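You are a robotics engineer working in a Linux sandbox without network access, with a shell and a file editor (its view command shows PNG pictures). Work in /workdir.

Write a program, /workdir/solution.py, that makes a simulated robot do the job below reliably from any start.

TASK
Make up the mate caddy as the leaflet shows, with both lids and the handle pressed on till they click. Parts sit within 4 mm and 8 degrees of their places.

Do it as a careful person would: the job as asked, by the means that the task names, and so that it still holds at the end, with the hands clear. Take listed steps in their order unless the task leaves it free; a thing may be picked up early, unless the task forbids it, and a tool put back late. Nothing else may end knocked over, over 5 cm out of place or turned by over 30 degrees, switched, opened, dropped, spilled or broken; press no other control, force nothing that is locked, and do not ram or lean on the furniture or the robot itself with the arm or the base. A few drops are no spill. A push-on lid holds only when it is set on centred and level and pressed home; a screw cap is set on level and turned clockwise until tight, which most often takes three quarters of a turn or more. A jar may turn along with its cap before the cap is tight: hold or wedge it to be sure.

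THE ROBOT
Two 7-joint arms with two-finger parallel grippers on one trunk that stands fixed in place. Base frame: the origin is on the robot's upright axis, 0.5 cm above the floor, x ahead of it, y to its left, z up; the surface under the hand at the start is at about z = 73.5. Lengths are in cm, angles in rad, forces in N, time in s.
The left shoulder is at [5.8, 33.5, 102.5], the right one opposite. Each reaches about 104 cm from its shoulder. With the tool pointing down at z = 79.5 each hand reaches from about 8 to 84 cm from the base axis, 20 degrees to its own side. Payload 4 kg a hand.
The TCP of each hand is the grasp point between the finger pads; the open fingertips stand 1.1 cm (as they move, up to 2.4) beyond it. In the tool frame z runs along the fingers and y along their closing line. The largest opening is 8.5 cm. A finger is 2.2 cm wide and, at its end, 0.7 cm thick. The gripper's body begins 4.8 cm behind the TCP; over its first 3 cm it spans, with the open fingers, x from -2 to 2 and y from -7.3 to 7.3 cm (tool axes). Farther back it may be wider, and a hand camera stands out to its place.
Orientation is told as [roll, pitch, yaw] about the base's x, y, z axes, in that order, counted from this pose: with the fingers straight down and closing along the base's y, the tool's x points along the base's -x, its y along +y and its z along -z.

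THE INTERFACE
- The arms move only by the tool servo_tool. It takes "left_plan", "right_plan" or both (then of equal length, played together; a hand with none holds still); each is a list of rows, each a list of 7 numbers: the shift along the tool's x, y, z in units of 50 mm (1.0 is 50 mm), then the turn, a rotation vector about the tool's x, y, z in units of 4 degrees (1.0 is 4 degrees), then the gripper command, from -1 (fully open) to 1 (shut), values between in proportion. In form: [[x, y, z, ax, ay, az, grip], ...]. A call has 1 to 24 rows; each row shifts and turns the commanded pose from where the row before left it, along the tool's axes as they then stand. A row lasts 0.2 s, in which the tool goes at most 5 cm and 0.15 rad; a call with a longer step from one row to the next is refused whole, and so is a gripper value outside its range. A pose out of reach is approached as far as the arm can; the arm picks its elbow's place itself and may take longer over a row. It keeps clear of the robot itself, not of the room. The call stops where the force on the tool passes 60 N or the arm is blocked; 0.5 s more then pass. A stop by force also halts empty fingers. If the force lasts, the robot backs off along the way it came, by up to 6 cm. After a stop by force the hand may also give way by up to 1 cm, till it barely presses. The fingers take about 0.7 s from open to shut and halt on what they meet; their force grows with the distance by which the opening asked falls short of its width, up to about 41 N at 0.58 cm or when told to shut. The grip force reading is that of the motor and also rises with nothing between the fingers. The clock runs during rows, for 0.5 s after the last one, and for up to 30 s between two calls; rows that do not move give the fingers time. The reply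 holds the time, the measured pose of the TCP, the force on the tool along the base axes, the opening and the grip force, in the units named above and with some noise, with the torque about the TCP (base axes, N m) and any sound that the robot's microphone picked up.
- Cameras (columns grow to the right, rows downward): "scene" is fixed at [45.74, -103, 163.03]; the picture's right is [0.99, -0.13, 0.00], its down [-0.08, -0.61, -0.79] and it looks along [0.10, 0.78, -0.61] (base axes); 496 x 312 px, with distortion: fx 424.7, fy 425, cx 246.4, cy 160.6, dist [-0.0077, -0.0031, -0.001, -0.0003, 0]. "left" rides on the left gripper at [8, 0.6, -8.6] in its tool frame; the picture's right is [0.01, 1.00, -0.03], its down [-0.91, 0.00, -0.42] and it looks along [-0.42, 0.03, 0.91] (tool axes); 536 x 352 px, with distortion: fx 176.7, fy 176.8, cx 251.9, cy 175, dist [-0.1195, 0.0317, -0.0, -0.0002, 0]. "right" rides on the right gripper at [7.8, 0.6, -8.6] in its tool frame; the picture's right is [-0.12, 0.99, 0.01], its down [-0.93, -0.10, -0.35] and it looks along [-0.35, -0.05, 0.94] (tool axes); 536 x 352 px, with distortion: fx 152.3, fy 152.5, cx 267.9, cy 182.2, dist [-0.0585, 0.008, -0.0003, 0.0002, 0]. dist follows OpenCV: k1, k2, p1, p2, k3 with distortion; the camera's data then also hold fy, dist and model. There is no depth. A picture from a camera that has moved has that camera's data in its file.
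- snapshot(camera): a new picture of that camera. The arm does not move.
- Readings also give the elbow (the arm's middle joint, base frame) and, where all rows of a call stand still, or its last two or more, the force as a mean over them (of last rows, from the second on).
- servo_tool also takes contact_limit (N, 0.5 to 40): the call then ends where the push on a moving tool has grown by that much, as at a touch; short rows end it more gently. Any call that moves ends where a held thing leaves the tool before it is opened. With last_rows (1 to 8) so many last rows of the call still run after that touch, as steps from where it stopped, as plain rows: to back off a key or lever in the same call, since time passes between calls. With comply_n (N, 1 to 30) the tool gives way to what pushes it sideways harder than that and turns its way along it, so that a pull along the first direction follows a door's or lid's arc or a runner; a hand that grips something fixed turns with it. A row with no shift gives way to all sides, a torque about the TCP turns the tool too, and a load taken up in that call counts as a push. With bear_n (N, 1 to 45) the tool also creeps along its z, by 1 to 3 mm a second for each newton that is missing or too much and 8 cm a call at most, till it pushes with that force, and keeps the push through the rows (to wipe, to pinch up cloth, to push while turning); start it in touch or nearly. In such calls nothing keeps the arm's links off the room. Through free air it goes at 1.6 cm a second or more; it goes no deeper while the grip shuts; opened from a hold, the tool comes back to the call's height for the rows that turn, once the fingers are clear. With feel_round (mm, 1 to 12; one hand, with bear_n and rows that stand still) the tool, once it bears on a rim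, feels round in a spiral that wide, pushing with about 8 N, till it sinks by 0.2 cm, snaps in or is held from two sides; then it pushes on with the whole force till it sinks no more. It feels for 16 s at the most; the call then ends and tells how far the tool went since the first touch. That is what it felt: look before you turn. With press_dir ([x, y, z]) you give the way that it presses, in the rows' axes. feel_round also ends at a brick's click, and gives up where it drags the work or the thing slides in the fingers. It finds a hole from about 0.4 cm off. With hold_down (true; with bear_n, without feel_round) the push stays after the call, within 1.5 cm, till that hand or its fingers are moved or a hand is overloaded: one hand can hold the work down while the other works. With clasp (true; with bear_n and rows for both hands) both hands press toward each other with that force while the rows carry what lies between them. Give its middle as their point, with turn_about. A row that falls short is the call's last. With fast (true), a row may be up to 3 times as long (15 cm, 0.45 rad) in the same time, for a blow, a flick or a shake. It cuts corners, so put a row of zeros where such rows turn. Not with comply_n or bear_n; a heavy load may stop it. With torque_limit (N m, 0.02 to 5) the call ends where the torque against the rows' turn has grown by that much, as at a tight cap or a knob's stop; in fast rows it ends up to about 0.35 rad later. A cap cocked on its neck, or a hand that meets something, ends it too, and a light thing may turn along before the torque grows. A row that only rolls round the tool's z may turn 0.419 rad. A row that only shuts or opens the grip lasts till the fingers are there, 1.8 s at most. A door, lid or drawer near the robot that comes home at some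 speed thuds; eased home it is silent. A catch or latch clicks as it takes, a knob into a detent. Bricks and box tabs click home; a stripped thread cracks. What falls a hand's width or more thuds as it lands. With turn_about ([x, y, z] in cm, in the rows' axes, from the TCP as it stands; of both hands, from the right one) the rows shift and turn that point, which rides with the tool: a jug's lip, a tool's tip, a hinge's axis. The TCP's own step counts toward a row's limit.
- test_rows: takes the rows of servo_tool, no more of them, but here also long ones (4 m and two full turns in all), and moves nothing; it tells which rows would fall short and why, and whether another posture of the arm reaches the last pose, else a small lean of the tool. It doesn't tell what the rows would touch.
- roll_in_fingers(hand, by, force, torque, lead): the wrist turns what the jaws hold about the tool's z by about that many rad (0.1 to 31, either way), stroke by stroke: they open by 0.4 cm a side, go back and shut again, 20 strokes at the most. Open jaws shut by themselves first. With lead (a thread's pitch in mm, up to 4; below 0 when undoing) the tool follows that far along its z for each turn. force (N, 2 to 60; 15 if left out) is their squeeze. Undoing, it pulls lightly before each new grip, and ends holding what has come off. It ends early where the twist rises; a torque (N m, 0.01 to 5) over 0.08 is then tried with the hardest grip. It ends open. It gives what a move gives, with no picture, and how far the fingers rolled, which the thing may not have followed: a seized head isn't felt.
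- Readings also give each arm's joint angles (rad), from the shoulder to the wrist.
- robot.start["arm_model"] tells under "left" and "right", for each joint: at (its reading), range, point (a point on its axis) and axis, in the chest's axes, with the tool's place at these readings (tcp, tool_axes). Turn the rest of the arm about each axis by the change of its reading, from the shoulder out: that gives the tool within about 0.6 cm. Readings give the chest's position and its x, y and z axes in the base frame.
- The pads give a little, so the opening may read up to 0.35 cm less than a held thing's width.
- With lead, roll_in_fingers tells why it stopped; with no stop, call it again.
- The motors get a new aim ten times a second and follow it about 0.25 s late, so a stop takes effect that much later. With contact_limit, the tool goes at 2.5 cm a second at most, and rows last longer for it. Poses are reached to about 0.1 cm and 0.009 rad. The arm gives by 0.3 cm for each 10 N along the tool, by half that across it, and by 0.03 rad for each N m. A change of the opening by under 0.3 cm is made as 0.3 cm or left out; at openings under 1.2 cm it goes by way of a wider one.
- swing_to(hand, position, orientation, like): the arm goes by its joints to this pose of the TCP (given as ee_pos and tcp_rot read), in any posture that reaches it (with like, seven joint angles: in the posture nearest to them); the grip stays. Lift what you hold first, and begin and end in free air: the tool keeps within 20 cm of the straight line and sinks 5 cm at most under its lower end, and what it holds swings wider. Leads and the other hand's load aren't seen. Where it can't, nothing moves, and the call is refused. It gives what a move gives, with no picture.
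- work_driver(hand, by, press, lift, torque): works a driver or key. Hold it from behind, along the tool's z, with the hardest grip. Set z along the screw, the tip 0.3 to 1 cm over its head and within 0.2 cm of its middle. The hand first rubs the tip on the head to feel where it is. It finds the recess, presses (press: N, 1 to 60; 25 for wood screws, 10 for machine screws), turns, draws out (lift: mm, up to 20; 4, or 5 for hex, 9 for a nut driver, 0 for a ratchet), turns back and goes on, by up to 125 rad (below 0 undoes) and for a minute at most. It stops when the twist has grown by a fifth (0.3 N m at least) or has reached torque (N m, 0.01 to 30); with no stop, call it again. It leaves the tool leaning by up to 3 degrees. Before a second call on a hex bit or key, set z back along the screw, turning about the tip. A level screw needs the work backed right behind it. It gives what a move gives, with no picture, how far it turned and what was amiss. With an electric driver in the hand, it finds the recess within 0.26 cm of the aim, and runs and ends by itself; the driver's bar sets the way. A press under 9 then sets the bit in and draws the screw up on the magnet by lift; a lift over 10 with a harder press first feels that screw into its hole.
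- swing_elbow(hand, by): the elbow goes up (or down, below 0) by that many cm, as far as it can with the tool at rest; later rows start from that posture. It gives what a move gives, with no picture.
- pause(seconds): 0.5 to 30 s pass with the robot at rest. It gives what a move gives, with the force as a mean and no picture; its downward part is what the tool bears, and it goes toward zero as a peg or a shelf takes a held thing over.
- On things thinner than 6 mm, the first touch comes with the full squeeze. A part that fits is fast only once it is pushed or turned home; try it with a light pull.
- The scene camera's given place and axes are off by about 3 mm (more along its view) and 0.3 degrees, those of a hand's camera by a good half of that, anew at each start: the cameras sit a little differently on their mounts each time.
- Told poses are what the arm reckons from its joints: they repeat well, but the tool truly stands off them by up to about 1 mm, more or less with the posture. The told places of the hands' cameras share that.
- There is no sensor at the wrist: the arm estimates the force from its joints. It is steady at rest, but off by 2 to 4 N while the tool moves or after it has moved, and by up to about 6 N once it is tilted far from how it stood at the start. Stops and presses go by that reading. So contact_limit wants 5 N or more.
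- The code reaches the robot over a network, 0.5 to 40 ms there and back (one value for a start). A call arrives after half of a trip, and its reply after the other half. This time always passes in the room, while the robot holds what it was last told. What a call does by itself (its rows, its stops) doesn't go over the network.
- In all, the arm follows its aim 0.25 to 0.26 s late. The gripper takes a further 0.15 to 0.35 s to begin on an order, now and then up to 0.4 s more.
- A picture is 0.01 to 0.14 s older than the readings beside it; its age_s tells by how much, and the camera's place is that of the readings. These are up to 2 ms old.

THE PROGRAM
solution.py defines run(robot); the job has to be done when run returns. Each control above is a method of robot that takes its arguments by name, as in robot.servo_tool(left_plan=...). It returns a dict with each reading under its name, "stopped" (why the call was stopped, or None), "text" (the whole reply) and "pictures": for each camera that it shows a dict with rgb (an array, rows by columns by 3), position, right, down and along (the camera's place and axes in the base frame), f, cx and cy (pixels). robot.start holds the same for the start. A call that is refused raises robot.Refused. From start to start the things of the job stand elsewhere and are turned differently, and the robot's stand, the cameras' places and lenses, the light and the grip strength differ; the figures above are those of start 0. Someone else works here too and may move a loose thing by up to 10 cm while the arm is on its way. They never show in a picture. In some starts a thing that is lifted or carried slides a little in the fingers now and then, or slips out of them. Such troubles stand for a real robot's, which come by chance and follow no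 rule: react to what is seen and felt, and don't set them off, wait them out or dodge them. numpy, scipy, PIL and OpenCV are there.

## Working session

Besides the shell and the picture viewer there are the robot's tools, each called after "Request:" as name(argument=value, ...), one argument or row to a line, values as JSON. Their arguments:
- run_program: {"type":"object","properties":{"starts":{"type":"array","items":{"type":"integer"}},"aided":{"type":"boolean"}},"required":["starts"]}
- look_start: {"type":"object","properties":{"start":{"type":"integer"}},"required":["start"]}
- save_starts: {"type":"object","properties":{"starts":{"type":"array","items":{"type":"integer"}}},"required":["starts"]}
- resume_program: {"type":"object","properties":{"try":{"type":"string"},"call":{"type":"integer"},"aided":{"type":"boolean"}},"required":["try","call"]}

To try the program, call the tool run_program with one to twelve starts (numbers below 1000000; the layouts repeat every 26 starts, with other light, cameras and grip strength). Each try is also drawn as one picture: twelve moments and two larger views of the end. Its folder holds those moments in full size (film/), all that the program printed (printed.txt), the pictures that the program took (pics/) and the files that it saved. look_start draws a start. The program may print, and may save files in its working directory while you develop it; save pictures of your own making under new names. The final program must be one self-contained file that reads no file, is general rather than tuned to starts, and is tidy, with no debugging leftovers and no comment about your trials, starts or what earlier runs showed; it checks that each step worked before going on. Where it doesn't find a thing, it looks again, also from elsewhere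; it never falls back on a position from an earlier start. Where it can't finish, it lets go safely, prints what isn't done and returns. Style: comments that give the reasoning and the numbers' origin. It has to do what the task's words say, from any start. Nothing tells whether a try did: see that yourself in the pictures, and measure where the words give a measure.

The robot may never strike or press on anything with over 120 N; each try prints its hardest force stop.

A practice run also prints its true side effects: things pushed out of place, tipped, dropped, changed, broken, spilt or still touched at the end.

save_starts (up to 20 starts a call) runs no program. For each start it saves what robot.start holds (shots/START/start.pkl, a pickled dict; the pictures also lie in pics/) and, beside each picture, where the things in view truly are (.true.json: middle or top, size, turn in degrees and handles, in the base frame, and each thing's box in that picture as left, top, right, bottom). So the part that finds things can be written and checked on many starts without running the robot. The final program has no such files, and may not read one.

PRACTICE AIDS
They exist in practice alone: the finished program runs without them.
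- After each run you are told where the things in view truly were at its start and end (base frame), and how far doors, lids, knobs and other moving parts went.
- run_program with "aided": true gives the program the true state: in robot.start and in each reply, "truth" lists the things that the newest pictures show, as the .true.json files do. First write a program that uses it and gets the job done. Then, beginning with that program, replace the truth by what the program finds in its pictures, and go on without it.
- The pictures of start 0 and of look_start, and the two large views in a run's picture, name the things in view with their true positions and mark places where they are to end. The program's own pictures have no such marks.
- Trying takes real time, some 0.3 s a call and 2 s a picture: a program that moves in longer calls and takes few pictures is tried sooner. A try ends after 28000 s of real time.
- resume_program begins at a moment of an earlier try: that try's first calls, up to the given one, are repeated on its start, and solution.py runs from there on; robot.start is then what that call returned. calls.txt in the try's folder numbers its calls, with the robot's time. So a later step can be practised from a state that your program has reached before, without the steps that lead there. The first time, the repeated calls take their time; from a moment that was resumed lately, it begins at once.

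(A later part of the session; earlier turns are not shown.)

```bash
cd /workdir/dev; wc -l src/*.py; cat src/a_geom.py src/b_shapes.py
```

```text
   103 src/a_geom.py
   271 src/b_shapes.py
   300 src/c_see.py
   377 src/c_then_scene.py
   218 src/d_arm.py
   406 src/e_plan.py
   367 src/f_job.py
  2042 total
import copy
import itertools
from contextlib import suppress
from dataclasses import dataclass, field
from functools import cache, cached_property, partial
from typing import Callable

import cv2
import numpy as np
from scipy.sparse import csr_matrix
from scipy.sparse.csgraph import dijkstra
from scipy.spatial import ConvexHull, cKDTree
from scipy.spatial.transform import Rotation

# ----------------------------------------------------------------------------
# Poses. A pose is a 4x4 matrix; lengths are in cm, angles in rad.
# ----------------------------------------------------------------------------

DEG = np.pi / 180
EX, EY, UP = np.eye(3)


def pose(at=(0, 0, 0), axes=None):
    m = np.eye(4)
    m[:3, 3] = at
    if axes is not None:
        m[:3, :3] = axes
    return m


def turn(vector):
    return Rotation.from_rotvec(vector).as_matrix()


def turn_vector(axes):
    return Rotation.from_matrix(axes).as_rotvec()


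def inverse(m):
    return pose(-m[:3, :3].T @ m[:3, 3], m[:3, :3].T)


def apply(m, points):
    """Carry points by one pose, or by each of a stack of poses."""
    points = np.asarray(points, float)
    if m.ndim == 2:
        return points @ m[:3, :3].T + m[:3, 3]
    return points @ m[:, :3, :3].transpose(0, 2, 1) + m[:, None, :3, 3]


def shifted(m, by):
    m = m.copy()
    m[..., :3, 3] += by
    return m


def nudged(m, step):
    """Shift a pose by step[:3] and turn it about its origin by step[3:]."""
    return pose(m[:3, 3] + step[:3], turn(step[3:]) @ m[:3, :3])


def offset(m, ref):
    """The step that nudges ref into m."""
    return np.r_[m[:3, 3] - ref[:3, 3], turn_vector(m[:3, :3] @ ref[:3, :3].T)]


def either_way(m):
    return [m, m @ pose(axes=turn(UP * np.pi))]


def length(v):
    return np.linalg.norm(v, axis=-1)


def unit(v):
    v = np.asarray(v, float)
    return v / np.maximum(length(v), 1e-9)[..., None]


def lean(m):
    """Angle between a pose's z and the vertical."""
    return np.arccos(np.clip(m[..., 2, 2], -1, 1))


def tilting(a, b):
    """The least turn that takes direction a to direction b."""
    return turn(unit(np.cross(a, b)) * np.arccos(np.clip(a @ b, -1, 1)))


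def spread(a, b, spacing, least=1):
    """Evenly spaced points between a and b, the ends left out."""
    a, b = np.asarray(a, float), np.asarray(b, float)
    n = max(least, int(round(length(b - a) / spacing)))
    return a + (np.arange(n)[:, None] + 0.5) / n * (b - a)


def circle(radius, spacing):
    """Points on a level circle about the origin, and the tangents there."""
    n = max(8, int(round(2 * np.pi * radius / spacing)))
    a = np.arange(n) * 2 * np.pi / n
    return radius * np.c_[np.cos(a), np.sin(a), 0 * a], np.c_[-np.sin(a), np.cos(a), 0 * a]


# ----------------------------------------------------------------------------
# Shapes. One model serves for seeing a thing and for keeping clear of it.
# ----------------------------------------------------------------------------

def edge_table(points, tangents, face_a, face_b, sharp):
    """Rows of: point, tangent, the normals of the two faces that meet there,
    and whether it is a crease (else it shows only as an outline)."""
    columns = [np.broadcast_to(c, points.shape) for c in (points, tangents, face_a, face_b)]
    return np.c_[(*columns, np.full(len(points), float(sharp)))]


class Block:
    def __init__(self, x, y, z, place=np.eye(4)):
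        low, high = np.sort([x, y, z]).T
        self.half = (high - low) / 2
        self.place = place @ pose((high + low) / 2)
        self.back = inverse(self.place)

    def distance(self, points):
        q = np.abs(apply(self.back, points)) - self.half
        return length(np.maximum(q, 0)) + np.minimum(q.max(-1), 0)

    def edges(self, spacing):
        for k, sa, sb in itertools.product(range(3), (1, -1), (1, -1)):
            along, a, b = np.roll(np.eye(3), -k, 0) * [[1], [sa], [sb]]
            points = spread((a + b - along) * self.half, (a + b + along) * self.half, spacing)
            yield edge_table(points, along, a, b, True)


class Turned:
    """A body of revolution about its z. The profile lists (radius, height)
    from the axis at the bottom, round the outside, back to the axis."""

    CELL = 0.02  # cm; pitch of the table of distances to the profile
    FACETS = 48  # an outline is then right to 0.2 % of the radius

    def __init__(self, profile, place=np.eye(4)):
        self.profile = np.array(profile, float)
        self.place, self.back = place, inverse(place)
        self.low, self.high = self.profile.min(0), self.profile.max(0)
        ticks = [np.arange(a, b + 2 * self.CELL, self.CELL) for a, b in zip(self.low, self.high)]
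        grid = np.stack(np.meshgrid(*ticks, indexing="ij"), -1)
        gap, inside = np.full(grid.shape[:2], np.inf), np.zeros(grid.shape[:2], bool)
        for a, b in zip(self.profile, self.profile[1:]):
            share = np.clip((grid - a) @ (b - a) / ((b - a) @ (b - a)), 0, 1)
            gap = np.minimum(gap, length(grid - a - share[..., None] * (b - a)))
            if a[1] != b[1]:
                crossing = a[0] + (grid[..., 1] - a[1]) / (b[1] - a[1]) * (b[0] - a[0])
                inside ^= ((a[1] > grid[..., 1]) != (b[1] > grid[..., 1])) & (grid[..., 0] < crossing)
        self.table = np.where(inside, -gap, gap)

    def distance(self, points):
        q = apply(self.back, points)
        flat = np.stack([np.hypot(q[..., 0], q[..., 1]), q[..., 2]], -1)
        near = np.clip(flat, self.low, self.high)
        cell = np.rint((near - self.low) / self.CELL).astype(int)
        within, beyond = self.table[cell[..., 0], cell[..., 1]], length(flat - near)
        return np.where(beyond > 0, np.hypot(np.maximum(within, 0), beyond), within)

    def edges(self, spacing):
        steps = unit(np.diff(self.profile, axis=0))

        def normals(step, radial):
            return step[1] * radial - step[0] * UP

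        for (r, z), before, after in zip(self.profile[1:-1], steps, steps[1:]):
            points, tangents = circle(r, min(spacing, 0.4))
            yield edge_table(points + z * UP, tangents, normals(before, points / r),
                             normals(after, points / r), before @ after < np.cos(35 * DEG))
        half = turn(UP * np.pi / self.FACETS)
        for radial in circle(1, 2 * np.pi / self.FACETS)[0]:
            for a, b, step in zip(self.profile, self.profile[1:], steps):
                if b[1] - a[1] > spacing / 2:
                    points = spread(a[0] * radial + a[1] * UP, b[0] * radial + b[1] * UP, spacing)
                    yield edge_table(points, step[0] * radial + step[1] * UP,
                                     normals(step, half @ radial), normals(step, half.T @ radial), False)


def rod(radius, low, high, place=np.eye(4)):
    return Turned([(0, low), (radius, low), (radius, high), (0, high)], place)


class Shape:
    """Solids less hollows, with sample points along all of its edges."""

    def __init__(self, solids, hollows=(), spacing=0.4, marks=()):
        self.solids, self.hollows = solids, hollows
        tables = list(marks)
        for body in (*solids, *hollows):
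            rows = np.vstack(list(body.edges(spacing)))
            rows[:, :3] = apply(body.place, rows[:, :3])
            rows[:, 3:12] = (rows[:, 3:12].reshape(-1, 3) @ body.place[:3, :3].T).reshape(-1, 9)
            if body in hollows:  # its rims lie where it breaks out of the first solid
                levels = np.clip(rows[:, 2], 0, 2 * solids[0].half[2])
                kept = (levels == rows[:, 2]) | (rows[:, 5] == 0)
                rows[:, 2] = levels
                rows = rows[kept]
            if isinstance(body, Block) or body in hollows:
                rows = self.true_edges(rows)
            tables.append(rows)
        rows = np.vstack(tables)
        self.points, self.tangents, self.face_a, self.face_b = np.split(rows[:, :12], 4, 1)
        self.sharp = rows[:, 12] > 0
        self.low, self.high = self.points.min(0), self.points.max(0)
        self.middle = (self.low + self.high) / 2
        self.skin = self.points[np.unique(np.rint(self.points / 1.5), axis=0, return_index=True)[1]]

    def true_edges(self, rows):
        """Where bodies join, many of their right-angled edges are none of the
        whole. A true one has material in one or three of its four quarters."""
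        signs = np.array([(1, 1), (1, -1), (-1, 1), (-1, -1)])
        filled = np.array([self.distance(rows[:, :3] + 0.06 * (a * rows[:, 6:9] + b * rows[:, 9:12])) < 0
                           for a, b in signs])
        count = filled.sum(0)
        outward = np.where((count == 1)[:, None], -signs[filled.argmax(0)], signs[filled.argmin(0)])
        rows[:, 6:12] *= np.repeat(outward, 3, 1)
        return rows[count % 2 == 1]

    def distance(self, points):
        d = np.min([body.distance(points) for body in self.solids], 0)
        for body in self.hollows:
            d = np.maximum(d, -body.distance(points))
        return d

    def facing(self, eyes):
        """For each eye: which samples lie on an outline, and which on a crease
        that is turned towards it."""
        a = eyes @ self.face_a.T > (self.points * self.face_a).sum(1)
        b = eyes @ self.face_b.T > (self.points * self.face_b).sum(1)
        return a != b, a & b & self.sharp

    def hides(self, points, eye):
        """Which lines of sight from the points to the eye pass through it."""
        way = unit(eye - points)
        way[way == 0] = 1e-9
        ends = np.sort([(self.low - points) / way, (self.high - points) / way], 0)
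        first = np.maximum(ends[0].max(1), 0.1)
        last = np.minimum(ends[1].min(1), length(eye - points))
        pace = 0.15  # less than the thinnest wall
        ray, k = np.nonzero(np.arange(0, max(np.max(last - first, initial=0), pace), pace)
                            < (last - first)[:, None])
        struck = self.distance(points[ray] + (first[ray] + k * pace)[:, None] * way[ray]) < -0.025
        return np.bincount(ray[struck], minlength=len(points)) > 0


# The parts at scale 1, measured in close pictures; the set as a whole comes
# some percent larger or smaller. Each has its origin in the middle of its
# underside. The box's x points to the end with the tube, the plate's x to the
# large well.
WELLS = [(-7.47, 2.68), (-0.38, 2.68), (7.0, 2.95)]  # x and radius
TUBE = np.array([8.5, -6.25, 0])
FLOOR, LEDGE, WALL = 0.8, 3.6, 5.0  # heights in the box
TIN_HEIGHT, PLUG = 7.8, 0.7  # a lid's plug goes that far into its tin
BAR_HEIGHT, SOCKET_FLOOR = 16.0, 1.4
BOARD_HEIGHT = 1.2
SPINE_HEIGHT = 0.7  # of the bar that joins the two ribs of the plate's rest

BOX = Shape(
    [Block((-12.4, 12.4), (-5.2, 5.2), (0, WALL)),
     Block((-13.7, 13.7), (-1.33, 1.33), (1.0, WALL)),
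     Turned([(0, 0), (1.05, 0), (1.05, 6), (0.75, 6), (0.75, FLOOR), (0, FLOOR)], pose(TUBE))],
    [Block((-11.7, 11.7), (-4.5, 4.5), (LEDGE, 9)),
     *(Block((-10.9, 10.9), (-4.5, 4.5), z) for z in ((FLOOR, 9), (LEDGE - 0.5, LEDGE))),
     *(Block((12.65 * end, 13.45 * end), (-1.1, 1.1), (SOCKET_FLOOR, 9)) for end in (1, -1))],
    spacing=0.5)
PLATE = Shape([Block((-11.53, 11.53), (-4.33, 4.33), (0, 0.6))],
              [rod(r, -2, 3, pose(x * EX)) for x, r in WELLS], spacing=0.5)
TIN = Shape([Turned([(0, 0), (2.4, 0), (2.6, 0.25), (2.6, TIN_HEIGHT), (2.4, TIN_HEIGHT),
                     (2.4, 0.3), (0, 0.3)])])
LID = Shape([Turned([(0, 0), (2.05, 0), (2.28, 0.25), (2.28, PLUG), (2.7, PLUG), (2.7, 1.05), (0.77, 1.25),
                     (0.79, 2.68), (0.69, 2.8), (0, 2.8)])], spacing=0.25)


def collar_mark(radius, height):
    points, tangents = circle(radius, 0.4)
    return edge_table(points + height * UP, tangents, points / radius, points / radius, True)


GOURD = Shape([Turned([(0, 0), (1.7, 0), (2.62, 1.6), (2.87, 3.4), (2.6, 5.4), (2.34, 6.4), (2.5, 7.8),
                       (2.15, 7.8), (2.0, 6.4), (2.4, 3.4), (2.1, 1.8), (1.3, 0.8), (0, 0.3)])],
              marks=[collar_mark(2.35, 6.4)])
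# Its steel mirrors what is round it, so the outline of its amber grip is made to count four times.
BOMBILLA = Shape([Turned([(0, 0), (0.3, 0), (0.58, 0.45), (0.58, 3.2), (0.35, 3.65), (0.35, 9.4), (0.62, 9.85),
                          (0.62, 11.6), (0.52, 11.85), (0.35, 12.0), (0.35, 15.5), (0, 15.5)])], spacing=0.3,
                 marks=[rows for rows in rod(0.62, 9.85, 11.6).edges(0.1) if not rows[0, 12]])
HANDLE = Shape([*(Block((12.8 * end, 13.3 * end), (-0.95, 0.95), (0, 17)) for end in (1, -1)),
                rod(0.9, -12.8, 12.8, pose(BAR_HEIGHT * UP, turn(EY * np.pi / 2)))], spacing=0.6)
BOARD = Shape([Block((-14.5, 14.5), (-6.5, 6.5), (0, BOARD_HEIGHT))], spacing=0.8)
# What keeps the handle and the bombilla upright on the board, in their own axes.
HOLDERS = {HANDLE: Shape([Block((12.2 * end, 13.9 * end), (-1.5, 1.5), (0, 1.7)) for end in (1, -1)]),
           BOMBILLA: Shape([Turned([(0, -0.2), (1.3, -0.2), (1.3, 4.0), (0.8, 4.0), (0.8, 0), (0, 0)])])}
SHEET = pose(0.5 * UP, turn(-EX * 30 * DEG))  # the leaflet leans back on its stand
LEAFLET = Shape([Block((-20.6, 20.6), (0, 0.3), (0, 29.4), SHEET)], spacing=1.5)

# How they come to lie when they topple. A lid then rests on its knob and its rim.
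ON_SIDE = turn(EY * np.pi / 2)
TOPPLED = {TIN: ON_SIDE, GOURD: ON_SIDE, BOMBILLA: ON_SIDE, HANDLE: turn(EX * np.pi / 2), LID: turn(EY * 139 * DEG)}
# And how they may be tilted after a fall, leaning on something.
TUMBLES = {shape: turn(DEG * np.array([EX * a for a in rolls] + [EY * a for a in pitches]))
           for shape, rolls, pitches in ((PLATE, (0, 18, -18, 36, -36, 60, -60), (7, -7, 15, -15)),
                                         (HANDLE, range(0, 106, 15), (8, -8)), (TIN, (), (0, 25, 60, 90, 120)),
                                         (GOURD, (), (0, 25, 60, 90, 120, 180)), (BOMBILLA, (), np.linspace(0, 135, 13)),
                                         (LID, (), (0, 20, 50, 80, 110, 139, 180)))}

GREEN, DARK, PALE, WOOD, AMBER, WHITE, ODD, TABLE = range(8)  # tints; steel is only unlike what is round it


class Patch:
    """A part of a shape that has one tint: points in it, and in the air round it."""

    def __init__(self, tint, body):
        self.skin = apply(body.place, np.vstack(list(body.edges(1.0)))[:, :3])
        points = np.random.default_rng(0).uniform(self.skin.min(0) - 1.5, self.skin.max(0) + 1.5, (30000, 3))
        gaps = body.distance(points)
        self.tint = tint
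        self.solid, self.air = self.scatter(points[gaps < -0.1], 28), self.scatter(points[abs(gaps - 1.3) < 0.2], 60)
        self.outward = unit(np.stack([body.distance(self.air + e) - body.distance(self.air - e)
                                      for e in 0.2 * np.eye(3)], -1))

    @staticmethod
    def scatter(points, count):
        chosen, gaps = [], np.full(len(points), np.inf)
        for _ in range(count):
            chosen.append(points[gaps.argmax()])
            gaps = np.minimum(gaps, length(points - chosen[-1]))
        return np.array(chosen)


class Thing:
    """A thing on the table. Its pose is None while it isn't known."""

    def __init__(self, name, shape, *patches):
        self.name, self.shape, self.patches = name, shape, patches
        self.round = isinstance(shape.solids[0], Turned)
        self.pose, self.scale = None, 1.0
        self.seated = False

    def own(self, points, at=None):
        """Points of the room in the shape's own axes and units."""
        return apply(inverse(self.pose if at is None else at), points) / self.scale

    def distance(self, points, within=4.0):
        """Distance to its surface; from `within` on, only a lower bound."""
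        q = self.own(points)
        d = length(q - np.clip(q, self.shape.low, self.shape.high))
        near = d < within
        d[near] = np.maximum(self.shape.distance(q[near]), np.where(d[near] > 0, d[near], -np.inf))
        return d * self.scale

    def skin(self, at):
        return apply(at, self.shape.skin * self.scale)

    def bottom(self, at):
        return apply(at, self.shape.points * self.scale)[:, 2].min()

    def apart(self, a, b):
        """How far its ends move from pose a to pose b."""
        ends = np.array(list(itertools.product(*zip(self.shape.low, self.shape.high))))
        ends *= self.scale * (UP if self.round else 1)
        return length(apply(a, ends) - apply(b, ends)).max()

    def middle(self, at=None):
        return apply(self.pose if at is None else at, self.shape.middle * self.scale)

    def placed(self, axes, spot):
        """The pose with these axes that has its middle over the spot and its bottom level with it."""
        at = pose(spot - self.middle(pose(axes=axes)), axes)
        return shifted(at, (spot[2] - self.bottom(at)) * UP)
```

```bash
cd /workdir/dev; cat src/f_job.py
```

```text
# ----------------------------------------------------------------------------
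# The job
# ----------------------------------------------------------------------------

# Where the hands stop to look over the table (x, y to the arm's own side, z):
# first round, and those made while something is still missing.
ROUNDS = [[(40, 42, 103), (64, 42, 103), (64, 13, 103), (40, 13, 103)],
          [(52, 48, 100), (70, 28, 104), (52, 22, 100), (52, 2, 100)],
          [(34, 28, 100), (56, 34, 110), (70, 6, 104)]]
# How the aim is varied, in the box's axes, from one try at putting a part in to
# the next. The tightest fit, that of the handle's legs, has 0.12 cm to spare.
NUDGES = np.array([(0, 0, 0), (0, 0, 0), (0, 1, 0), (0, -1, 0), (1, 2, 0), (-1, -2, 0), (-1, 1, 0), (1, -1, 0)]) * 0.16
PRESSES = (12, 18, 25, 33, 40, 45)  # N; rising to the hardest that a push fit needs
TRIES = 10  # for each part


class Job:
    def __init__(self, robot):
        link = Link(robot)
        self.arms = [Arm(link, "left"), Arm(link, "right")]
        self.scene = Scene(link, self.arms)
        self.planner = Planner(self.scene, self.arms)
        self.yielding = False  # whether an arm is on its way out of the other's

    # --- getting about ---

    def other(self, arm):
        return self.arms[arm is self.arms[0]]

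    def travel(self, arm, end):
        """Rows let the elbow wander as the arm turns about its shoulder, so an empty
        hand does that by the joints."""
        perches = arm.perches(arm.aim, end)
        if not arm.load and (arm.twisted or length((perches[0] - perches[-1])[:3, 3]) > 18):
            self.steer(arm, perches[0])
            self.make_room(arm, [p for a, b in zip(perches, perches[1:]) for p in line(a, b, 5, 1)], 10)
            for perch in perches[1:]:
                arm.swing(perch)
        self.steer(arm, end)

    def make_room(self, arm, route, gap=6):
        other = self.other(arm)
        if length((other.aim - other.home)[:3, 3]) > 2 and not self.yielding:
            if self.planner.gap_to_arm(arm, np.array(route), other) < (gap - 5 if other.load else gap):
                if other.load:
                    raise Setback("the other arm is in the way")
                self.retire(other)

    def retire(self, arm):
        self.yielding = True
        with suppress(Setback):
            self.travel(arm, arm.home)
        self.yielding = False

    def steer(self, arm, end):
        for _ in range(3):
            route = self.planner.route(arm, end)
            self.make_room(arm, route)
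            done = arm.follow(route)
            if not done:
                arm.follow([arm.aim] * 3)  # if the fingers are empty, they have shut by then
            self.check_load(arm)
            arm.raise_elbow()
            if done:
                return
        raise Setback("the arm didn't get there")

    @staticmethod
    def check_load(arm):
        """What the opening tells. If it is that of the bombilla's stem, then the
        thicker grip is below the fingertips, wherever it was taken."""
        part = arm.load
        if part and arm.opening < 0.12:
            arm.load = None
            raise Setback("it slipped out of the fingers")
        if part and part.shape is BOMBILLA and arm.opening < part.scale:
            tips = part.own(apply(arm.tool, fingertip(arm.opening) * UP))[2]
            if 8 < tips < 11.5:
                arm.hold = arm.hold @ pose((tips - 12.8) * part.scale * UP)
                part.pose = arm.tool @ arm.hold

    # --- looking ---

    def glance(self, arm):
        """The hand's picture and the scene's. Pictures lag, so stand still first."""
        arm.follow([arm.aim])
        self.check_load(arm)
        return [self.scene.picture(arm.side), self.scene.picture("scene")]

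    def look_round(self, arm, target, count, distance=27, earlier=()):
        """Pictures of a point from that many new sides, as far as the arm gets there."""
        other, views = self.other(arm), []
        arm.asked = FULL_OPENING
        for _ in range(count):
            with suppress(Setback):
                tool = self.planner.viewpoint(arm, target, distance, [*earlier, *views], other if other.load else None)
                self.travel(arm, tool)
                arm.follow([arm.aim])
                views.append(self.scene.picture(arm.side))
        return views

    def look_closely(self, spot, earlier=()):
        views = []
        for arm in sorted(self.arms, key=lambda arm: length(arm.shoulder - spot)):
            views += self.look_round(arm, spot, 3 - len(views), 30, earlier)
        return views + [self.scene.picture("scene")]

    def make_round(self, stops):
        """From home and back. The hand leans outwards by as much as its camera looks back."""
        views = []
        for arm in self.arms:
            for x, y, z in stops:
                arm.swing(pose((x, y * arm.mirror, z), tool_axes(np.pi, 26 * DEG)))
                arm.set_opening(FULL_OPENING)
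                views.append(self.scene.picture(arm.side))
            arm.swing(arm.home)
        return views + [self.scene.picture("scene")]

    def survey(self):
        """Find everything; then gauge the cameras by close pictures of the box."""
        scene, views = self.scene, []
        for arm in self.arms:
            arm.go(shifted(arm.aim, max(105 - arm.aim[2, 3], 0) * UP), 4)
            arm.swing(arm.home)
        for count, stops in enumerate(ROUNDS, 1):
            if scene.missing():
                views += self.make_round(stops)
                scene.take_stock(views, 2 * SEEN / count)  # with more pictures, less is left to chance
        missing = [thing.name for thing in scene.missing() if thing.name in STEPS or thing is scene.box]
        if missing:
            raise Setback("not found: " + ", ".join(missing))
        close = [view for arm in self.arms[::-1] for view in self.look_round(arm, scene.box.middle(), 4)]
        scene.calibrate(views + close)
        for thing in (scene.box, scene.plate):
            scene.check_ends(thing, views + close)

    def find(self, thing):
        """Look for a thing that may not be where it was: round there, then
        everywhere. A new pose has to stand up to a close look from other sides."""
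        scene, last = self.scene, thing.pose
        below = thing.middle() + (scene.table - thing.bottom(last)) * UP
        for stops in (None, *ROUNDS):
            if stops:
                self.park()
            views = self.make_round(stops) if stops else self.look_closely(below)
            for _ in range(4):
                guess = thing.pose
                if not scene.recover(thing, views, below, 90 if stops else 30):
                    break
                if thing.apart(thing.pose, guess) < 0.8:
                    return
                views += self.look_closely(thing.middle(), views)
            scene.move(thing, last)
        raise Setback(f"the {thing.name} can't be found")

    def watch(self, arm, thing):
        """Look till two looks in a row agree on where it is, since someone may
        be moving it just now. Whether it was seen."""
        for _ in range(8):
            before = thing.pose
            if not self.scene.review(self.glance(arm), thing):
                return False
            if thing.apart(thing.pose, before) < 0.5:
                break
        return True

    # --- handling a part ---

    def take(self, part, plan):
        arm, grasp, step = plan.arm, plan.grasp, STEPS[part.name]
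        arm.asked = min(grasp.width + step.spare, FULL_OPENING)
        planned = part.pose
        near = backed(planned @ grasp.tool, step.stand_off)
        for station in (arm.drawn_in(shifted(near, 8 * UP)), near):
            self.travel(arm, station)
            if not self.watch(arm, part) and station is near:
                raise Setback("it isn't where it was")
            if part.apart(part.pose, planned) > 1.2:
                raise Setback("it has been moved", lost=False)
        aimed = part.pose
        tool = aimed @ grasp.tool
        arm.settle(backed(tool, step.stand_off - 1), within=0.15)
        touched = not arm.go(tool, 0.5, contact_limit=7)
        self.watch(arm, part)
        if touched and length((part.pose @ grasp.tool - arm.tool)[:3, 3]) < 1.5:
            # The tips have met what it lies on, and the hand has given way: ease back down.
            aimed, tool = part.pose, part.pose @ grasp.tool
            if not arm.go(tool, 0.07, contact_limit=5):
                arm.go(shifted(arm.aim, 0.1 * UP))
        blocked = (tool - arm.tool)[:3, 3] @ tool[:3, 2] > 0.6
        if blocked or length((part.pose - aimed) @ grasp.tool[:, 3]) > 0.5:
            arm.go(backed(tool, step.stand_off), 1.0)
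            raise Setback("the fingers met something" if blocked else "it has been moved", lost=blocked)
        arm.set_opening(grasp.width + 0.3)
        arm.set_opening(0)
        if abs(arm.opening - grasp.width) > 0.55 or arm.opening < 0.12:
            arm.set_opening(max(arm.opening, grasp.width) + 1)
            arm.go(backed(tool, step.stand_off), 1.0)
            raise Setback("the fingers didn't get it")
        arm.load, arm.hold = part, inverse(arm.tool) @ part.pose
        arm.hold[1, 3] -= (arm.hold @ grasp.tool)[1, 3]  # the jaws have centred it
        arm.go(arm.drawn_in(shifted(arm.aim, self.planner.lift(arm) * UP)), 0.7)
        self.scene.inspect_load(arm, self.glance(arm))

    def release(self, arm):
        """Let go by degrees, since a sudden release from the full squeeze kicks
        a light thing aside, and draw the fingers off. If the part comes along,
        put it back and open wider. Gives the pictures from after that."""
        part, width, down = arm.load, arm.opening, arm.aim
        arm.load = None
        for extra in (-0.33, 0.0, 0.35):
            if width + extra > 0.3:
                arm.set_opening(width + extra)
        for extra in (1.0, 2.5, 5.5):
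            if extra > 1:
                arm.go(down, 0.4, contact_limit=7)
            arm.set_opening(width + extra)
            arm.go(backed(down, STEPS[part.name].stand_off), 1.0)
            views = self.glance(arm)
            if not self.scene.clings(part, arm, views):
                break
        return views

    def set_down(self, arm, spot):
        """Put the load on the table at that spot; with None, on whatever is below."""
        part = arm.load
        if spot is not None:
            self.travel(arm, arm.drawn_in(shifted(spot @ inverse(arm.hold), 4 * UP)))
            self.scene.inspect_load(arm, self.glance(arm))
            arm.go(shifted(spot @ inverse(arm.hold), 1.0 * UP), 1.0)
        arm.go(shifted(arm.aim, (self.scene.table - 0.3 - part.bottom(part.pose)) * UP), 0.3, contact_limit=6)
        self.release(arm)

    def line_up(self, arm, helped):
        """See afresh how the part sits in the fingers and where its seat is. One
        camera tells depth poorly, so in doubt the other hand looks on from the side."""
        scene, part, helper = self.scene, arm.load, self.other(arm)
        views = []
        if helped:
            views = self.look_round(helper, part.pose[:3, 3], 2, 30)
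            self.retire(helper)
        views += self.glance(arm)
        sure = scene.inspect_load(arm, views) & scene.review(views, scene.box)
        if STEPS[part.name].guide:
            scene.inspect(scene.things[STEPS[part.name].guide], views)
        if not sure and not helped:
            self.line_up(arm, True)

    def insert(self, arm, spin):
        """Put the load into its seat, turned there by `spin`, and press it home."""
        part = arm.load
        step = STEPS[part.name]
        entry = step.entry * part.scale
        ends = np.array([part.shape.low, part.shape.high]) * EX * part.scale

        def tool_at(height, nudge=np.zeros(3)):
            return self.planner.seat(part) @ pose(nudge + height * UP) @ spin @ inverse(arm.hold)

        arm.heard = ""
        self.travel(arm, arm.drawn_in(tool_at(entry + HOVER + 2.5)))  # it may have slid down on the way
        self.line_up(arm, False)
        for attempt, nudge in enumerate(NUDGES):
            for look in range(4):
                hover = tool_at(entry + HOVER)
                if not self.planner.can_put(arm, tool_at(0)):
                    raise Setback("it can't go in as it is held")
                if length(offset(hover, arm.aim)[:2]) > 4:
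                    self.travel(arm, hover)
                arm.go(hover, 1.0)
                self.line_up(arm, attempt in (1, 4) and look == 0)
                if part.apart(part.pose, tool_at(entry + HOVER) @ arm.hold) < 0.6:
                    break
            arm.settle(tool_at(entry + HOVER / 2, nudge), apply(arm.hold, ends), 0.1)
            arm.go(tool_at(-0.4, nudge), 0.4, contact_limit=8)
            self.check_load(arm)
            # What clicks stops a little short till it is pressed, and the bombilla's
            # height in the fingers is hard to see; on a rim they stop far higher.
            short = (arm.tool - tool_at(0))[2, 3]
            is_in = short < (0.5 * entry if step.clicks or part.shape is BOMBILLA else 0.45)
            if "snap" in arm.heard or (is_in and (not step.clicks or self.press(arm))):
                part.pose = shifted(part.pose, (self.planner.seat(part) - part.pose)[2, 3] * UP)
                return
            arm.go(shifted(arm.aim, (tool_at(entry + HOVER) - arm.aim)[2, 3] * UP), 1.0)
        raise Setback("it won't go in")

    def press(self, arm):
        """Press straight down, ever harder, till it clicks. Whether it did."""
        for force in PRESSES:
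            if "snap" not in arm.heard:
                self.check_load(arm)
                arm.follow([arm.aim] * 4, bear_n=force, press_dir=(arm.aim[:3, :3].T @ -UP).tolist())
        return "snap" in arm.heard

    def in_place(self, part, views):
        """Whether it is seen within the task's 4 mm and 8 degrees of its place."""
        return (self.scene.inspect(part, views) and lean(part.pose) < 8 * DEG
                and length(part.middle() - part.middle(self.planner.place(part))) < 0.4)

    def check(self, part, views, fussy):
        """See that a part sits right, in doubt from close by. The bombilla needs
        that anyway: it may have tipped against its tube, which only shows from the
        side and takes up nearly all of the 4 mm."""
        self.scene.track(self.scene.box, views)
        if part.shape is BOMBILLA or not self.in_place(part, views):
            views = self.look_closely(part.middle())
            self.scene.track(self.scene.box, views)
            if not self.in_place(part, views):
                raise Setback("it doesn't sit as it should")
        if fussy and part.shape is BOMBILLA and part.apart(part.pose, self.planner.place(part)) > 0.5:
            raise Setback("it leans in its tube", lost=False)

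    def fit_part(self, part):
        failed = []
        for attempt in range(TRIES):
            plan = None
            try:
                plan = self.planner.plan(part, failed)
                spin = inverse(self.planner.seat(part)) @ plan.goal
                self.take(part, plan)
                if not plan.final:
                    self.set_down(plan.arm, plan.goal)
                    continue
                self.insert(plan.arm, spin)
                self.check(part, self.release(plan.arm), attempt < 3)
                part.seated = True
                return
            except Setback as setback:
                print(f"{part.name}: {setback}")
                self.empty_hands()
                if setback.lost:
                    failed += [plan] * bool(plan)
                    self.find(part)
        raise Setback(f"gave up on the {part.name}")

    def empty_hands(self):
        for arm in self.arms:
            if arm.load:
                with suppress(Setback):
                    self.set_down(arm, self.planner.refuge(arm))
            if arm.load:
                self.set_down(arm, None)

    def park(self):
        for arm in sorted(self.arms, key=lambda arm: length(arm.aim[:3, 3] - arm.home[:3, 3])):
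            self.retire(arm)

    def work(self):
        parts = [self.scene.things[name] for name in STEPS]
        try:
            self.survey()
            for part in parts:
                self.fit_part(part)
            views = self.look_closely(self.scene.box.middle() + 4 * UP)
            self.scene.track(self.scene.box, views)
            for part in parts:
                if part.shape is not TIN:  # a closed tin is where its lid is
                    part.seated = self.in_place(part, views)
        except Setback as setback:
            print(setback)
        self.empty_hands()
        self.park()
        undone = [part.name for part in parts if not part.seated]
        print("Not done: " + ", ".join(undone) if undone else "The caddy is made up.")


def run(robot):
    Job(robot).work()
```

```bash
cd /workdir/dev; cat src/d_arm.py; cat src/e_plan.py | head -150
```

```text
# ----------------------------------------------------------------------------
# The arms
# ----------------------------------------------------------------------------

FULL_OPENING = 8.53
TOOL_DOWN = np.diag([-1.0, 1.0, -1.0])  # the tool's axes at roll = pitch = yaw = 0
CAMERA_AT = np.array([8.0, 0.0, -8.5])  # in the tool's axes, as is
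GAZE = unit([-0.2, 0, 1])  # the middle of what it sees past the fingers


class Setback(Exception):
    """A try at a step has failed, and the step is to be begun afresh."""

    def __init__(self, why, lost=True):
        super().__init__(why)
        self.lost = lost  # whether the part has to be looked for again


def fingertip(opening):
    """How far the tips stand beyond the TCP. They swing on links of 5.7 cm,
    from 1.1 cm when open to 2.4 cm when shut."""
    return 2.4 - 5.7 + np.sqrt(5.7 ** 2 - (opening / 2 - 0.6) ** 2)


def hand_balls(opening):
    """The hand as balls (x, y, z, radius) in the tool's axes."""
    tip, pad = fingertip(opening), opening / 2
    finger = [(x, pad + 0.4, tip - 0.4 - 0.6 * k, 0.4) for x in (-0.7, 0, 0.7) for k in range(6)]
    finger += [(0, pad + 0.75, tip - 2.2, 0.7), (0, pad + 0.95, tip - 3.4, 0.9)]
    for x in (-0.8, 0.8):
        finger += [(*p, 1.1) for p in np.linspace((x, pad + 1.1, tip - 5.0), (x, 1.3, -8.0), 4)]
    finger += [(*p, 1.5) for p in np.linspace((0, pad + 2.2, tip - 5.6), (0, 5.2 + 0.1 * pad, -8.5), 4)]
    body = [(x, y, -5.8, 1.1) for x in (-1.2, 1.2) for y in (-1.5, 0, 1.5)]
    body += [(0, 0, -8, 2.6), (0, 0, -10.8, 4.2)] + [(0, 0, z, 4.9) for z in range(-15, -32, -4)]
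    fittings = [(9.2, 0, -11.0, 2.6), (6, 0, -13, 2.2), (-5, 0, -12.5, 3.2), (6.5, 3, -18, 3), (6.5, -3, -18, 3)]
    finger = np.array(finger)
    return np.vstack([finger, finger * (1, -1, 1, 1), body, fittings])


def placed_balls(m, balls):
    return np.c_[apply(m, balls[:, :3]), balls[:, 3]]


def tool_axes(yaw, pitch=0.0):
    """Tool down, pitched about its closing line, then turned about the vertical."""
    return turn(UP * yaw) @ turn(EY * pitch) @ TOOL_DOWN


def line(start, end, pace, turn_pace=0.1):
    """Poses from start (left out) to end, at most pace cm apart."""
    step = offset(end, start)
    n = int(max(1, np.ceil(length(step[:3]) / pace), np.ceil(length(step[3:]) / turn_pace)))
    return [nudged(start, step * k / n) for k in range(1, n + 1)]


class Link:
    """The robot and its latest readings, shared by both arms."""

    def __init__(self, robot):
        self.robot, self.readings = robot, robot.start

    def call(self, control, **arguments):
        self.readings = getattr(self.robot, control)(**arguments)
        return self.readings


class Arm:
    def __init__(self, link, side):
        self.link, self.side = link, side
        start = link.robot.start
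        model = start["arm_model"][side]
        joints = np.array(model["point"])
        self.shoulder = np.r_[joints[0, :2], joints[1, 2]] + start["chest position"]
        self.upper, self.fore = length(joints[3] - joints[1]), length(joints[5] - joints[3])
        self.hand = length(model["tcp"] - joints[5])
        self.reach = self.upper + self.fore - 1.5  # leaves the elbow bent by 0.4 rad
        self.mirror = np.sign(self.shoulder[1])  # the right arm's rolling joints count the other way
        self.home = pose(self.shoulder + (17, 32 * self.mirror, -1), tool_axes(np.pi))  # out to the side
        self.aim = self.tool  # the commanded pose, from which rows count
        self.asked = FULL_OPENING
        self.load = None  # the thing in the fingers,
        self.hold = None  # and its pose in the tool's axes
        self.heard = ""

    def reading(self, name):
        return np.array(self.link.readings[f"{self.side}_{name}"], float)

    @property
    def tool(self):
        return pose(self.reading("ee_pos"),
                    Rotation.from_euler("xyz", self.reading("tcp_rot")).as_matrix() @ TOOL_DOWN)

    @property
    def opening(self):
        return float(self.reading("grip_width"))

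    @property
    def twisted(self):
        """Whether rows have begun to work the elbow round to the side of the shoulder."""
        return abs(self.reading("joint angles")[2]) > 0.8

    def balls(self):
        """The whole arm as it stands."""
        tool, elbow = self.tool, self.reading("elbow")
        joints = [tool[:3, 3] - self.hand * tool[:3, 2], elbow, self.shoulder, self.shoulder - 28 * UP]
        links = np.vstack([np.linspace(a, b, 9) for a, b in zip(joints, joints[1:])])
        return np.vstack([placed_balls(tool, hand_balls(self.opening)), np.c_[links, np.full(len(links), 5.8)]])

    def posture(self, tools):
        """Joint angles and elbow for tool poses, with the elbow at its highest:
        so the links stay far above the table."""
        y, z = tools[..., :3, 1], tools[..., :3, 2]
        wrist = tools[..., :3, 3] - self.hand * z - self.shoulder
        span, out = length(wrist), unit(wrist * (1, 1, 0))
        bend = np.arccos(np.clip((span ** 2 - self.upper ** 2 - self.fore ** 2)
                                 / (2 * self.upper * self.fore), -1, 1))
        lift = (np.arccos(wrist[..., 2] / span)
                - np.arctan2(self.fore * np.sin(bend), self.upper + self.fore * np.cos(bend)))
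        upper, fore = (np.sin(a)[..., None] * out + np.cos(a)[..., None] * UP for a in (lift, lift + bend))
        elbow_axis, wrist_axis = np.cross(UP, out), unit(np.cross(fore, z))

        def roll(a, b, about):
            return self.mirror * np.arctan2((np.cross(a, b) * about).sum(-1), (a * b).sum(-1))

        angles = [roll(out, EX, UP), lift, 0 * lift, bend, roll(elbow_axis, wrist_axis, fore),
                  np.arccos(np.clip((fore * z).sum(-1), -1, 1)), roll(-wrist_axis, y, z)]
        return np.stack(angles, -1), self.shoulder + self.upper * upper

    def perches(self, start, end):
        """Poses like home, high and near the shoulder, with the first and the last
        joint going from as they are for one pose to as they are for the other."""
        home, first, last = self.posture(np.array([self.home, start, end]))[0]
        about = pose(self.shoulder)
        return [about @ pose(axes=turn(UP * self.mirror * (home - q)[0])) @ inverse(about) @ self.home
                @ pose(axes=turn(UP * self.mirror * (q - home)[6]))
                for q in np.linspace(first, last, 2 + int(abs(last - first)[0] / 1.2))]

    def strain(self, tools):
        """0 for an easy pose, growing towards the joints' limits, a straight shoulder,
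        elbow or wrist, or the other hand's home, and infinite just short of them."""
        q = np.moveaxis(self.posture(tools)[0], -1, 0)
        wrist = tools[..., :2, 3] - self.hand * tools[..., :2, 2]
        room = length(wrist - self.home[:2, 3] * (1, -1))
        total = 0.0
        for value, easy, limit in ((q[1], 0.15, -0.03), (q[3], 0.65, 0.38), (q[3], 2.2, 2.45), (abs(q[4]), 1.6, 2.6),
                                   (q[5], 0.6, 0.3), (q[5], 1.8, 1.98), (abs(q[6]), 2.2, 2.9), (room, 32, 21)):
            share = np.maximum((value - easy) / (limit - easy), 0)
            total = total + np.where(share > 1, np.inf, share ** 2)
        return total

    def drawn_in(self, tools):
        """The poses, each moved level towards the shoulder till it is in reach."""
        wrist = tools[..., :3, 3] - self.hand * tools[..., :3, 2] - self.shoulder
        level = wrist * (1, 1, 0)
        most = np.sqrt(np.maximum(self.reach ** 2 - wrist[..., 2] ** 2, 1))
        return shifted(tools, -unit(level) * np.maximum(length(level) - most, 0)[..., None])

    def moved(self, reply):
        """Book-keeping after any motion. The joints' play puts the tool up to
        1 mm and 0.009 rad off its aim, now this way, now that, so a small
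        difference is believed only by half."""
        self.heard += reply["text"].lower()
        miss = offset(self.tool, self.aim)
        small = length(miss[:3]) < 0.3 and length(miss[3:]) < 0.02
        self.aim = nudged(self.aim, miss * (0.5 if small else 1.0))
        if self.load:
            self.load.pose = self.tool @ self.hold
        return length(miss[:3]) < 1.0 and length(miss[3:]) < 0.06

    def follow(self, poses, **options):
        """Go through the poses, a row for each. False if stopped or short."""
        for first in range(0, len(poses), 24):
            chain = [self.aim, *poses[first:first + 24]]
            steps = [inverse(a) @ b for a, b in zip(chain, chain[1:])]
            grip = float(np.clip(1 - 2 * self.asked / FULL_OPENING, -1, 1))
            rows = [np.r_[s[:3, 3] / 5, turn_vector(s[:3, :3]) / (4 * DEG), grip].tolist() for s in steps]
            reply = self.link.call("servo_tool", **{self.side + "_plan": rows}, **options)
            self.aim = chain[-1]
            if reply["stopped"]:  # the aim then lies on the way, as far as the tool got
                way = [p for a, b in zip(chain, chain[1:]) for p in line(a, b, 0.05, 0.01)]
                self.aim = min(way, key=lambda p, at=self.tool: np.abs(p - at).sum())
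            if not self.moved(reply) or reply["stopped"]:
                return False
        return True

    def go(self, tool, pace=1.5, **options):
        return self.follow(line(self.aim, tool, pace), **options)

    def settle(self, tool, points=((0, 0, 2),), within=0.08):
        """Go to a pose and trim till the given points of the tool are there."""
        for _ in range(4):
            self.go(tool, 1.0)
            if length(apply(self.tool, points) - apply(tool, points)).max() < within:
                break

    def set_opening(self, opening):
        self.asked = min(max(opening, 0.0), FULL_OPENING)
        self.follow([self.aim])

    def swing(self, tool):
        """Go by the joints, into the elbow-up posture; only high above the table."""
        try:
            reply = self.link.call(
                "swing_to", hand=self.side, position=tool[:3, 3].tolist(), like=self.posture(tool)[0].tolist(),
                orientation=Rotation.from_matrix(tool[:3, :3] @ TOOL_DOWN).as_euler("xyz").tolist())
        except self.link.robot.Refused:
            self.go(tool, 4.0)
        else:
            self.aim = tool
            self.moved(reply)

    def raise_elbow(self):
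        """Rows let the elbow drift; put it back where the plans expect it."""
        if self.posture(self.tool)[1][2] - self.reading("elbow")[2] > 2.5:
            with suppress(self.link.robot.Refused):
                self.moved(self.link.call("swing_elbow", hand=self.side, by=20))


# ----------------------------------------------------------------------------
# Planning: grasps, ways and viewpoints
# ----------------------------------------------------------------------------

@dataclass
class Grasp:
    tool: np.ndarray  # the tool's pose in the part's axes
    width: float
    cost: float
    kind: tuple  # grasps of one kind differ only by a symmetry of the part
    firm: bool = True  # False: good for carrying it, not for fitting it


@dataclass
class Plan:
    arm: Arm
    grasp: Grasp
    goal: np.ndarray  # the pose in which the part is to be set down
    cost: float
    final: bool  # False: only put down on the table, to be taken anew


@dataclass
class Stage:
    """A pose in which a part can be left."""
    pose: np.ndarray
    costs: np.ndarray  # of each grasp there, for each arm
    onward: float  # the cost of getting it from there to its seat


PITCHES = np.array([0, 10, -10, 20, -20, 30, -30, 40, -40, 50, -50, 62, -62]) * DEG


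def pinch(centre, depth, width, yaw, pitch):
    """The tool's pose for a pinch at `centre`. The pads' lowest corner lies
    `depth` lower, and their level section through the centre is centred on it."""
    slope = max(np.tan(abs(pitch)), 1e-6)
    outer = min(depth * slope, 2.5)
    inner = max(-depth / slope, outer - 2.2 / np.cos(pitch))
    side = -np.sign(pitch) or 1.0  # the lowest corner's side, along the tool's x
    corner = centre + turn(UP * yaw) @ (side * (outer + inner) / 2, 0, -depth)
    axes = tool_axes(yaw, pitch)
    return pose(corner - axes @ (1.1 * side, 0, fingertip(width)), axes)


def pitch_cost(pitch):
    return (pitch / (22 * DEG)) ** 2


def round_grasps(scale, toppled, holds, lying_holds):
    """Pinches across the axis. A hold is the height, the depth and the width of
    one. A toppled part is taken aslant, from its nearer end, so that the hand
    also clears the table once it has turned the part through a right angle."""
    spins = [pose(axes=turn(UP * k * 15 * DEG)) for k in range(24)]
    grasps = []
    for rank, (height, depth, width) in enumerate(np.array(holds) * scale):
        grasps += [Grasp(spin @ pinch(height * UP, depth, width, 0, pitch), width, 2 * rank + pitch_cost(pitch),
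                         (rank, pitch)) for pitch in PITCHES for spin in spins]
    for end, (height, depth, width) in zip((1, -1) if toppled else (), np.array(lying_holds) * scale):
        grasps += [Grasp(spin @ pose(axes=ON_SIDE.T) @ pinch(height * EX, depth, width, yaw, end * pitch * np.cos(yaw)),
                         width, 1, (end, pitch, yaw), end > 0)
                   for pitch in np.array([0, 20, 30, 40, 50]) * DEG for yaw in (0, np.pi) for spin in spins]
    return grasps


def plate_grasps(scale, toppled):
    """The plate is too wide for the jaws, and fingers on its rim would foul the
    box, so it is pinched by a web between two wells: for choice the one nearer
    its middle, with the tips as far through as there is room below."""
    grasps = []
    for (xa, ra), (xb, rb), handicap in zip(WELLS, WELLS[1:], (2.0, 0.8)):
        x, width = (xa + ra + xb - rb) / 2 * scale, (xb - rb - xa - ra) * scale
        for pitch, yaw in itertools.product(PITCHES[:9], (np.pi / 2, -np.pi / 2)):
            for depth, cost in ((0.55 + 0.9 * abs(np.sin(pitch)), pitch_cost(pitch) - 1),
                                (0.45, 1.4 * pitch_cost(pitch) - 0.8), (0.22 * scale, 3 * pitch_cost(pitch))):
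                grasps.append(Grasp(pinch(np.array([x, 0, 0.3 * scale]), depth, width, yaw, pitch), width,
                                    cost + handicap, (len(grasps),)))
    return grasps


def handle_grasps(scale, toppled):
    """Pinches on the middle of the bar. Straight from above the bar would hide
    the legs from the hand's camera, so the hand is rolled about it. A finger
    can't get under a bar that lies on the table, so a toppled handle is stood
    up by one of its legs."""
    bar, width = pose(BAR_HEIGHT * scale * UP), 1.8 * scale
    ends = either_way(np.eye(4))
    grasps = [Grasp(end @ bar @ pose(axes=turn(EX * roll)) @ pinch(np.zeros(3), 1.5, width, 0, pitch), width,
                    pitch_cost(pitch) + ((abs(roll) - 25 * DEG) / (15 * DEG)) ** 2, (pitch, roll))
              for pitch in PITCHES[:9] for roll in np.array([25, -25, 35, -35, 50, -50]) * DEG for end in ends]
    if toppled:
        flat, leg = TOPPLED[HANDLE], 0.5 * scale
        for end, yaw in itertools.product(ends, (0, np.pi)):
            lying = end @ pose(axes=flat.T)
            grasps += [Grasp(lying @ pinch(flat @ bar[:3, 3], 0.75 * scale, width, yaw, pitch), width, 1,
                             ("bar", yaw, pitch), False) for pitch in PITCHES[:7]]
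            grasps += [Grasp(lying @ pinch(flat @ (x, 0, 12.5) * scale, 0.75 * scale, leg, yaw - np.pi / 2,
                                           pitch * np.cos(yaw)), leg, 1, (x, yaw, pitch), False)
                       for x in (13.05, -13.05) for pitch in np.array([20, 30, 40, 50]) * DEG]
    return grasps


@dataclass
class Step:
    """How one part goes into the caddy; lengths at scale 1."""
    seat: np.ndarray  # its origin in the box's axes
    entry: float  # how far above that it begins to go in
    grasps: Callable
    spare: float  # by how much the jaws open wider than it, to take it
    stand_off: float  # how far the hand backs away till the tips are clear of it
    guide: str = ""  # the part that it goes into, if not the box itself
    clicks: bool = False


def tin_step(well):
    return Step(np.array([well[0], 0, FLOOR]), WALL - FLOOR,
                partial(round_grasps, holds=[(6.2, 1.4, 5.2)], lying_holds=[(5.8, 1.1, 5.2), (2.0, 1.1, 5.2)]),
                2.0, 5.0, "well plate")


def lid_step(well, tin):
    return Step(np.array([well[0], 0, FLOOR + TIN_HEIGHT - PLUG]), PLUG + 0.5,
                partial(round_grasps, holds=[(2.1, 0.65, 1.55)], lying_holds=[]), 1.8, 4.0, tin, clicks=True)


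# In the leaflet's order: the plate, with its large well at the tube's end; the
# green tin in the far well and the white one in the middle; their lids; the
# gourd in the large well; the bombilla in the tube; the handle.
STEPS = {
    "well plate": Step(LEDGE * UP, 6.0 - LEDGE, plate_grasps, 1.5, 5.0),
    "yerba tin": tin_step(WELLS[0]),
    "sugar tin": tin_step(WELLS[1]),
    "yerba tin lid": lid_step(WELLS[0], "yerba tin"),
    "sugar tin lid": lid_step(WELLS[1], "sugar tin"),
    "mate gourd": Step(np.array([WELLS[2][0], 0, FLOOR]), WALL - FLOOR,
                       partial(round_grasps, holds=[(6.8, 1.1, 5.0)], lying_holds=[(6.6, 1.1, 5.0), (3.4, 1.1, 5.7)]),
                       2.2, 4.5, "well plate"),
    "bombilla": Step(TUBE + FLOOR * UP, 6.0 - FLOOR,
                     partial(round_grasps, holds=[(10.8, 1.2, 1.28), (14.2, 1.2, 0.76)],
                             lying_holds=[(10.75, 0.48, 1.28)]), 1.8, 8.0),
    "caddy handle": Step(SOCKET_FLOOR * UP, WALL - SOCKET_FLOOR, handle_grasps, 2.2, 5.0, clicks=True),
}
HOVER = 1.0  # cm between a part and its opening while they are lined up
LIFT = 2.0  # cm by which a part is first raised
BLOCKED = 1e5  # the cost of a way that touches something


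def backed(tools, by):
    return shifted(tools, -by * tools[..., :3, 2])
```

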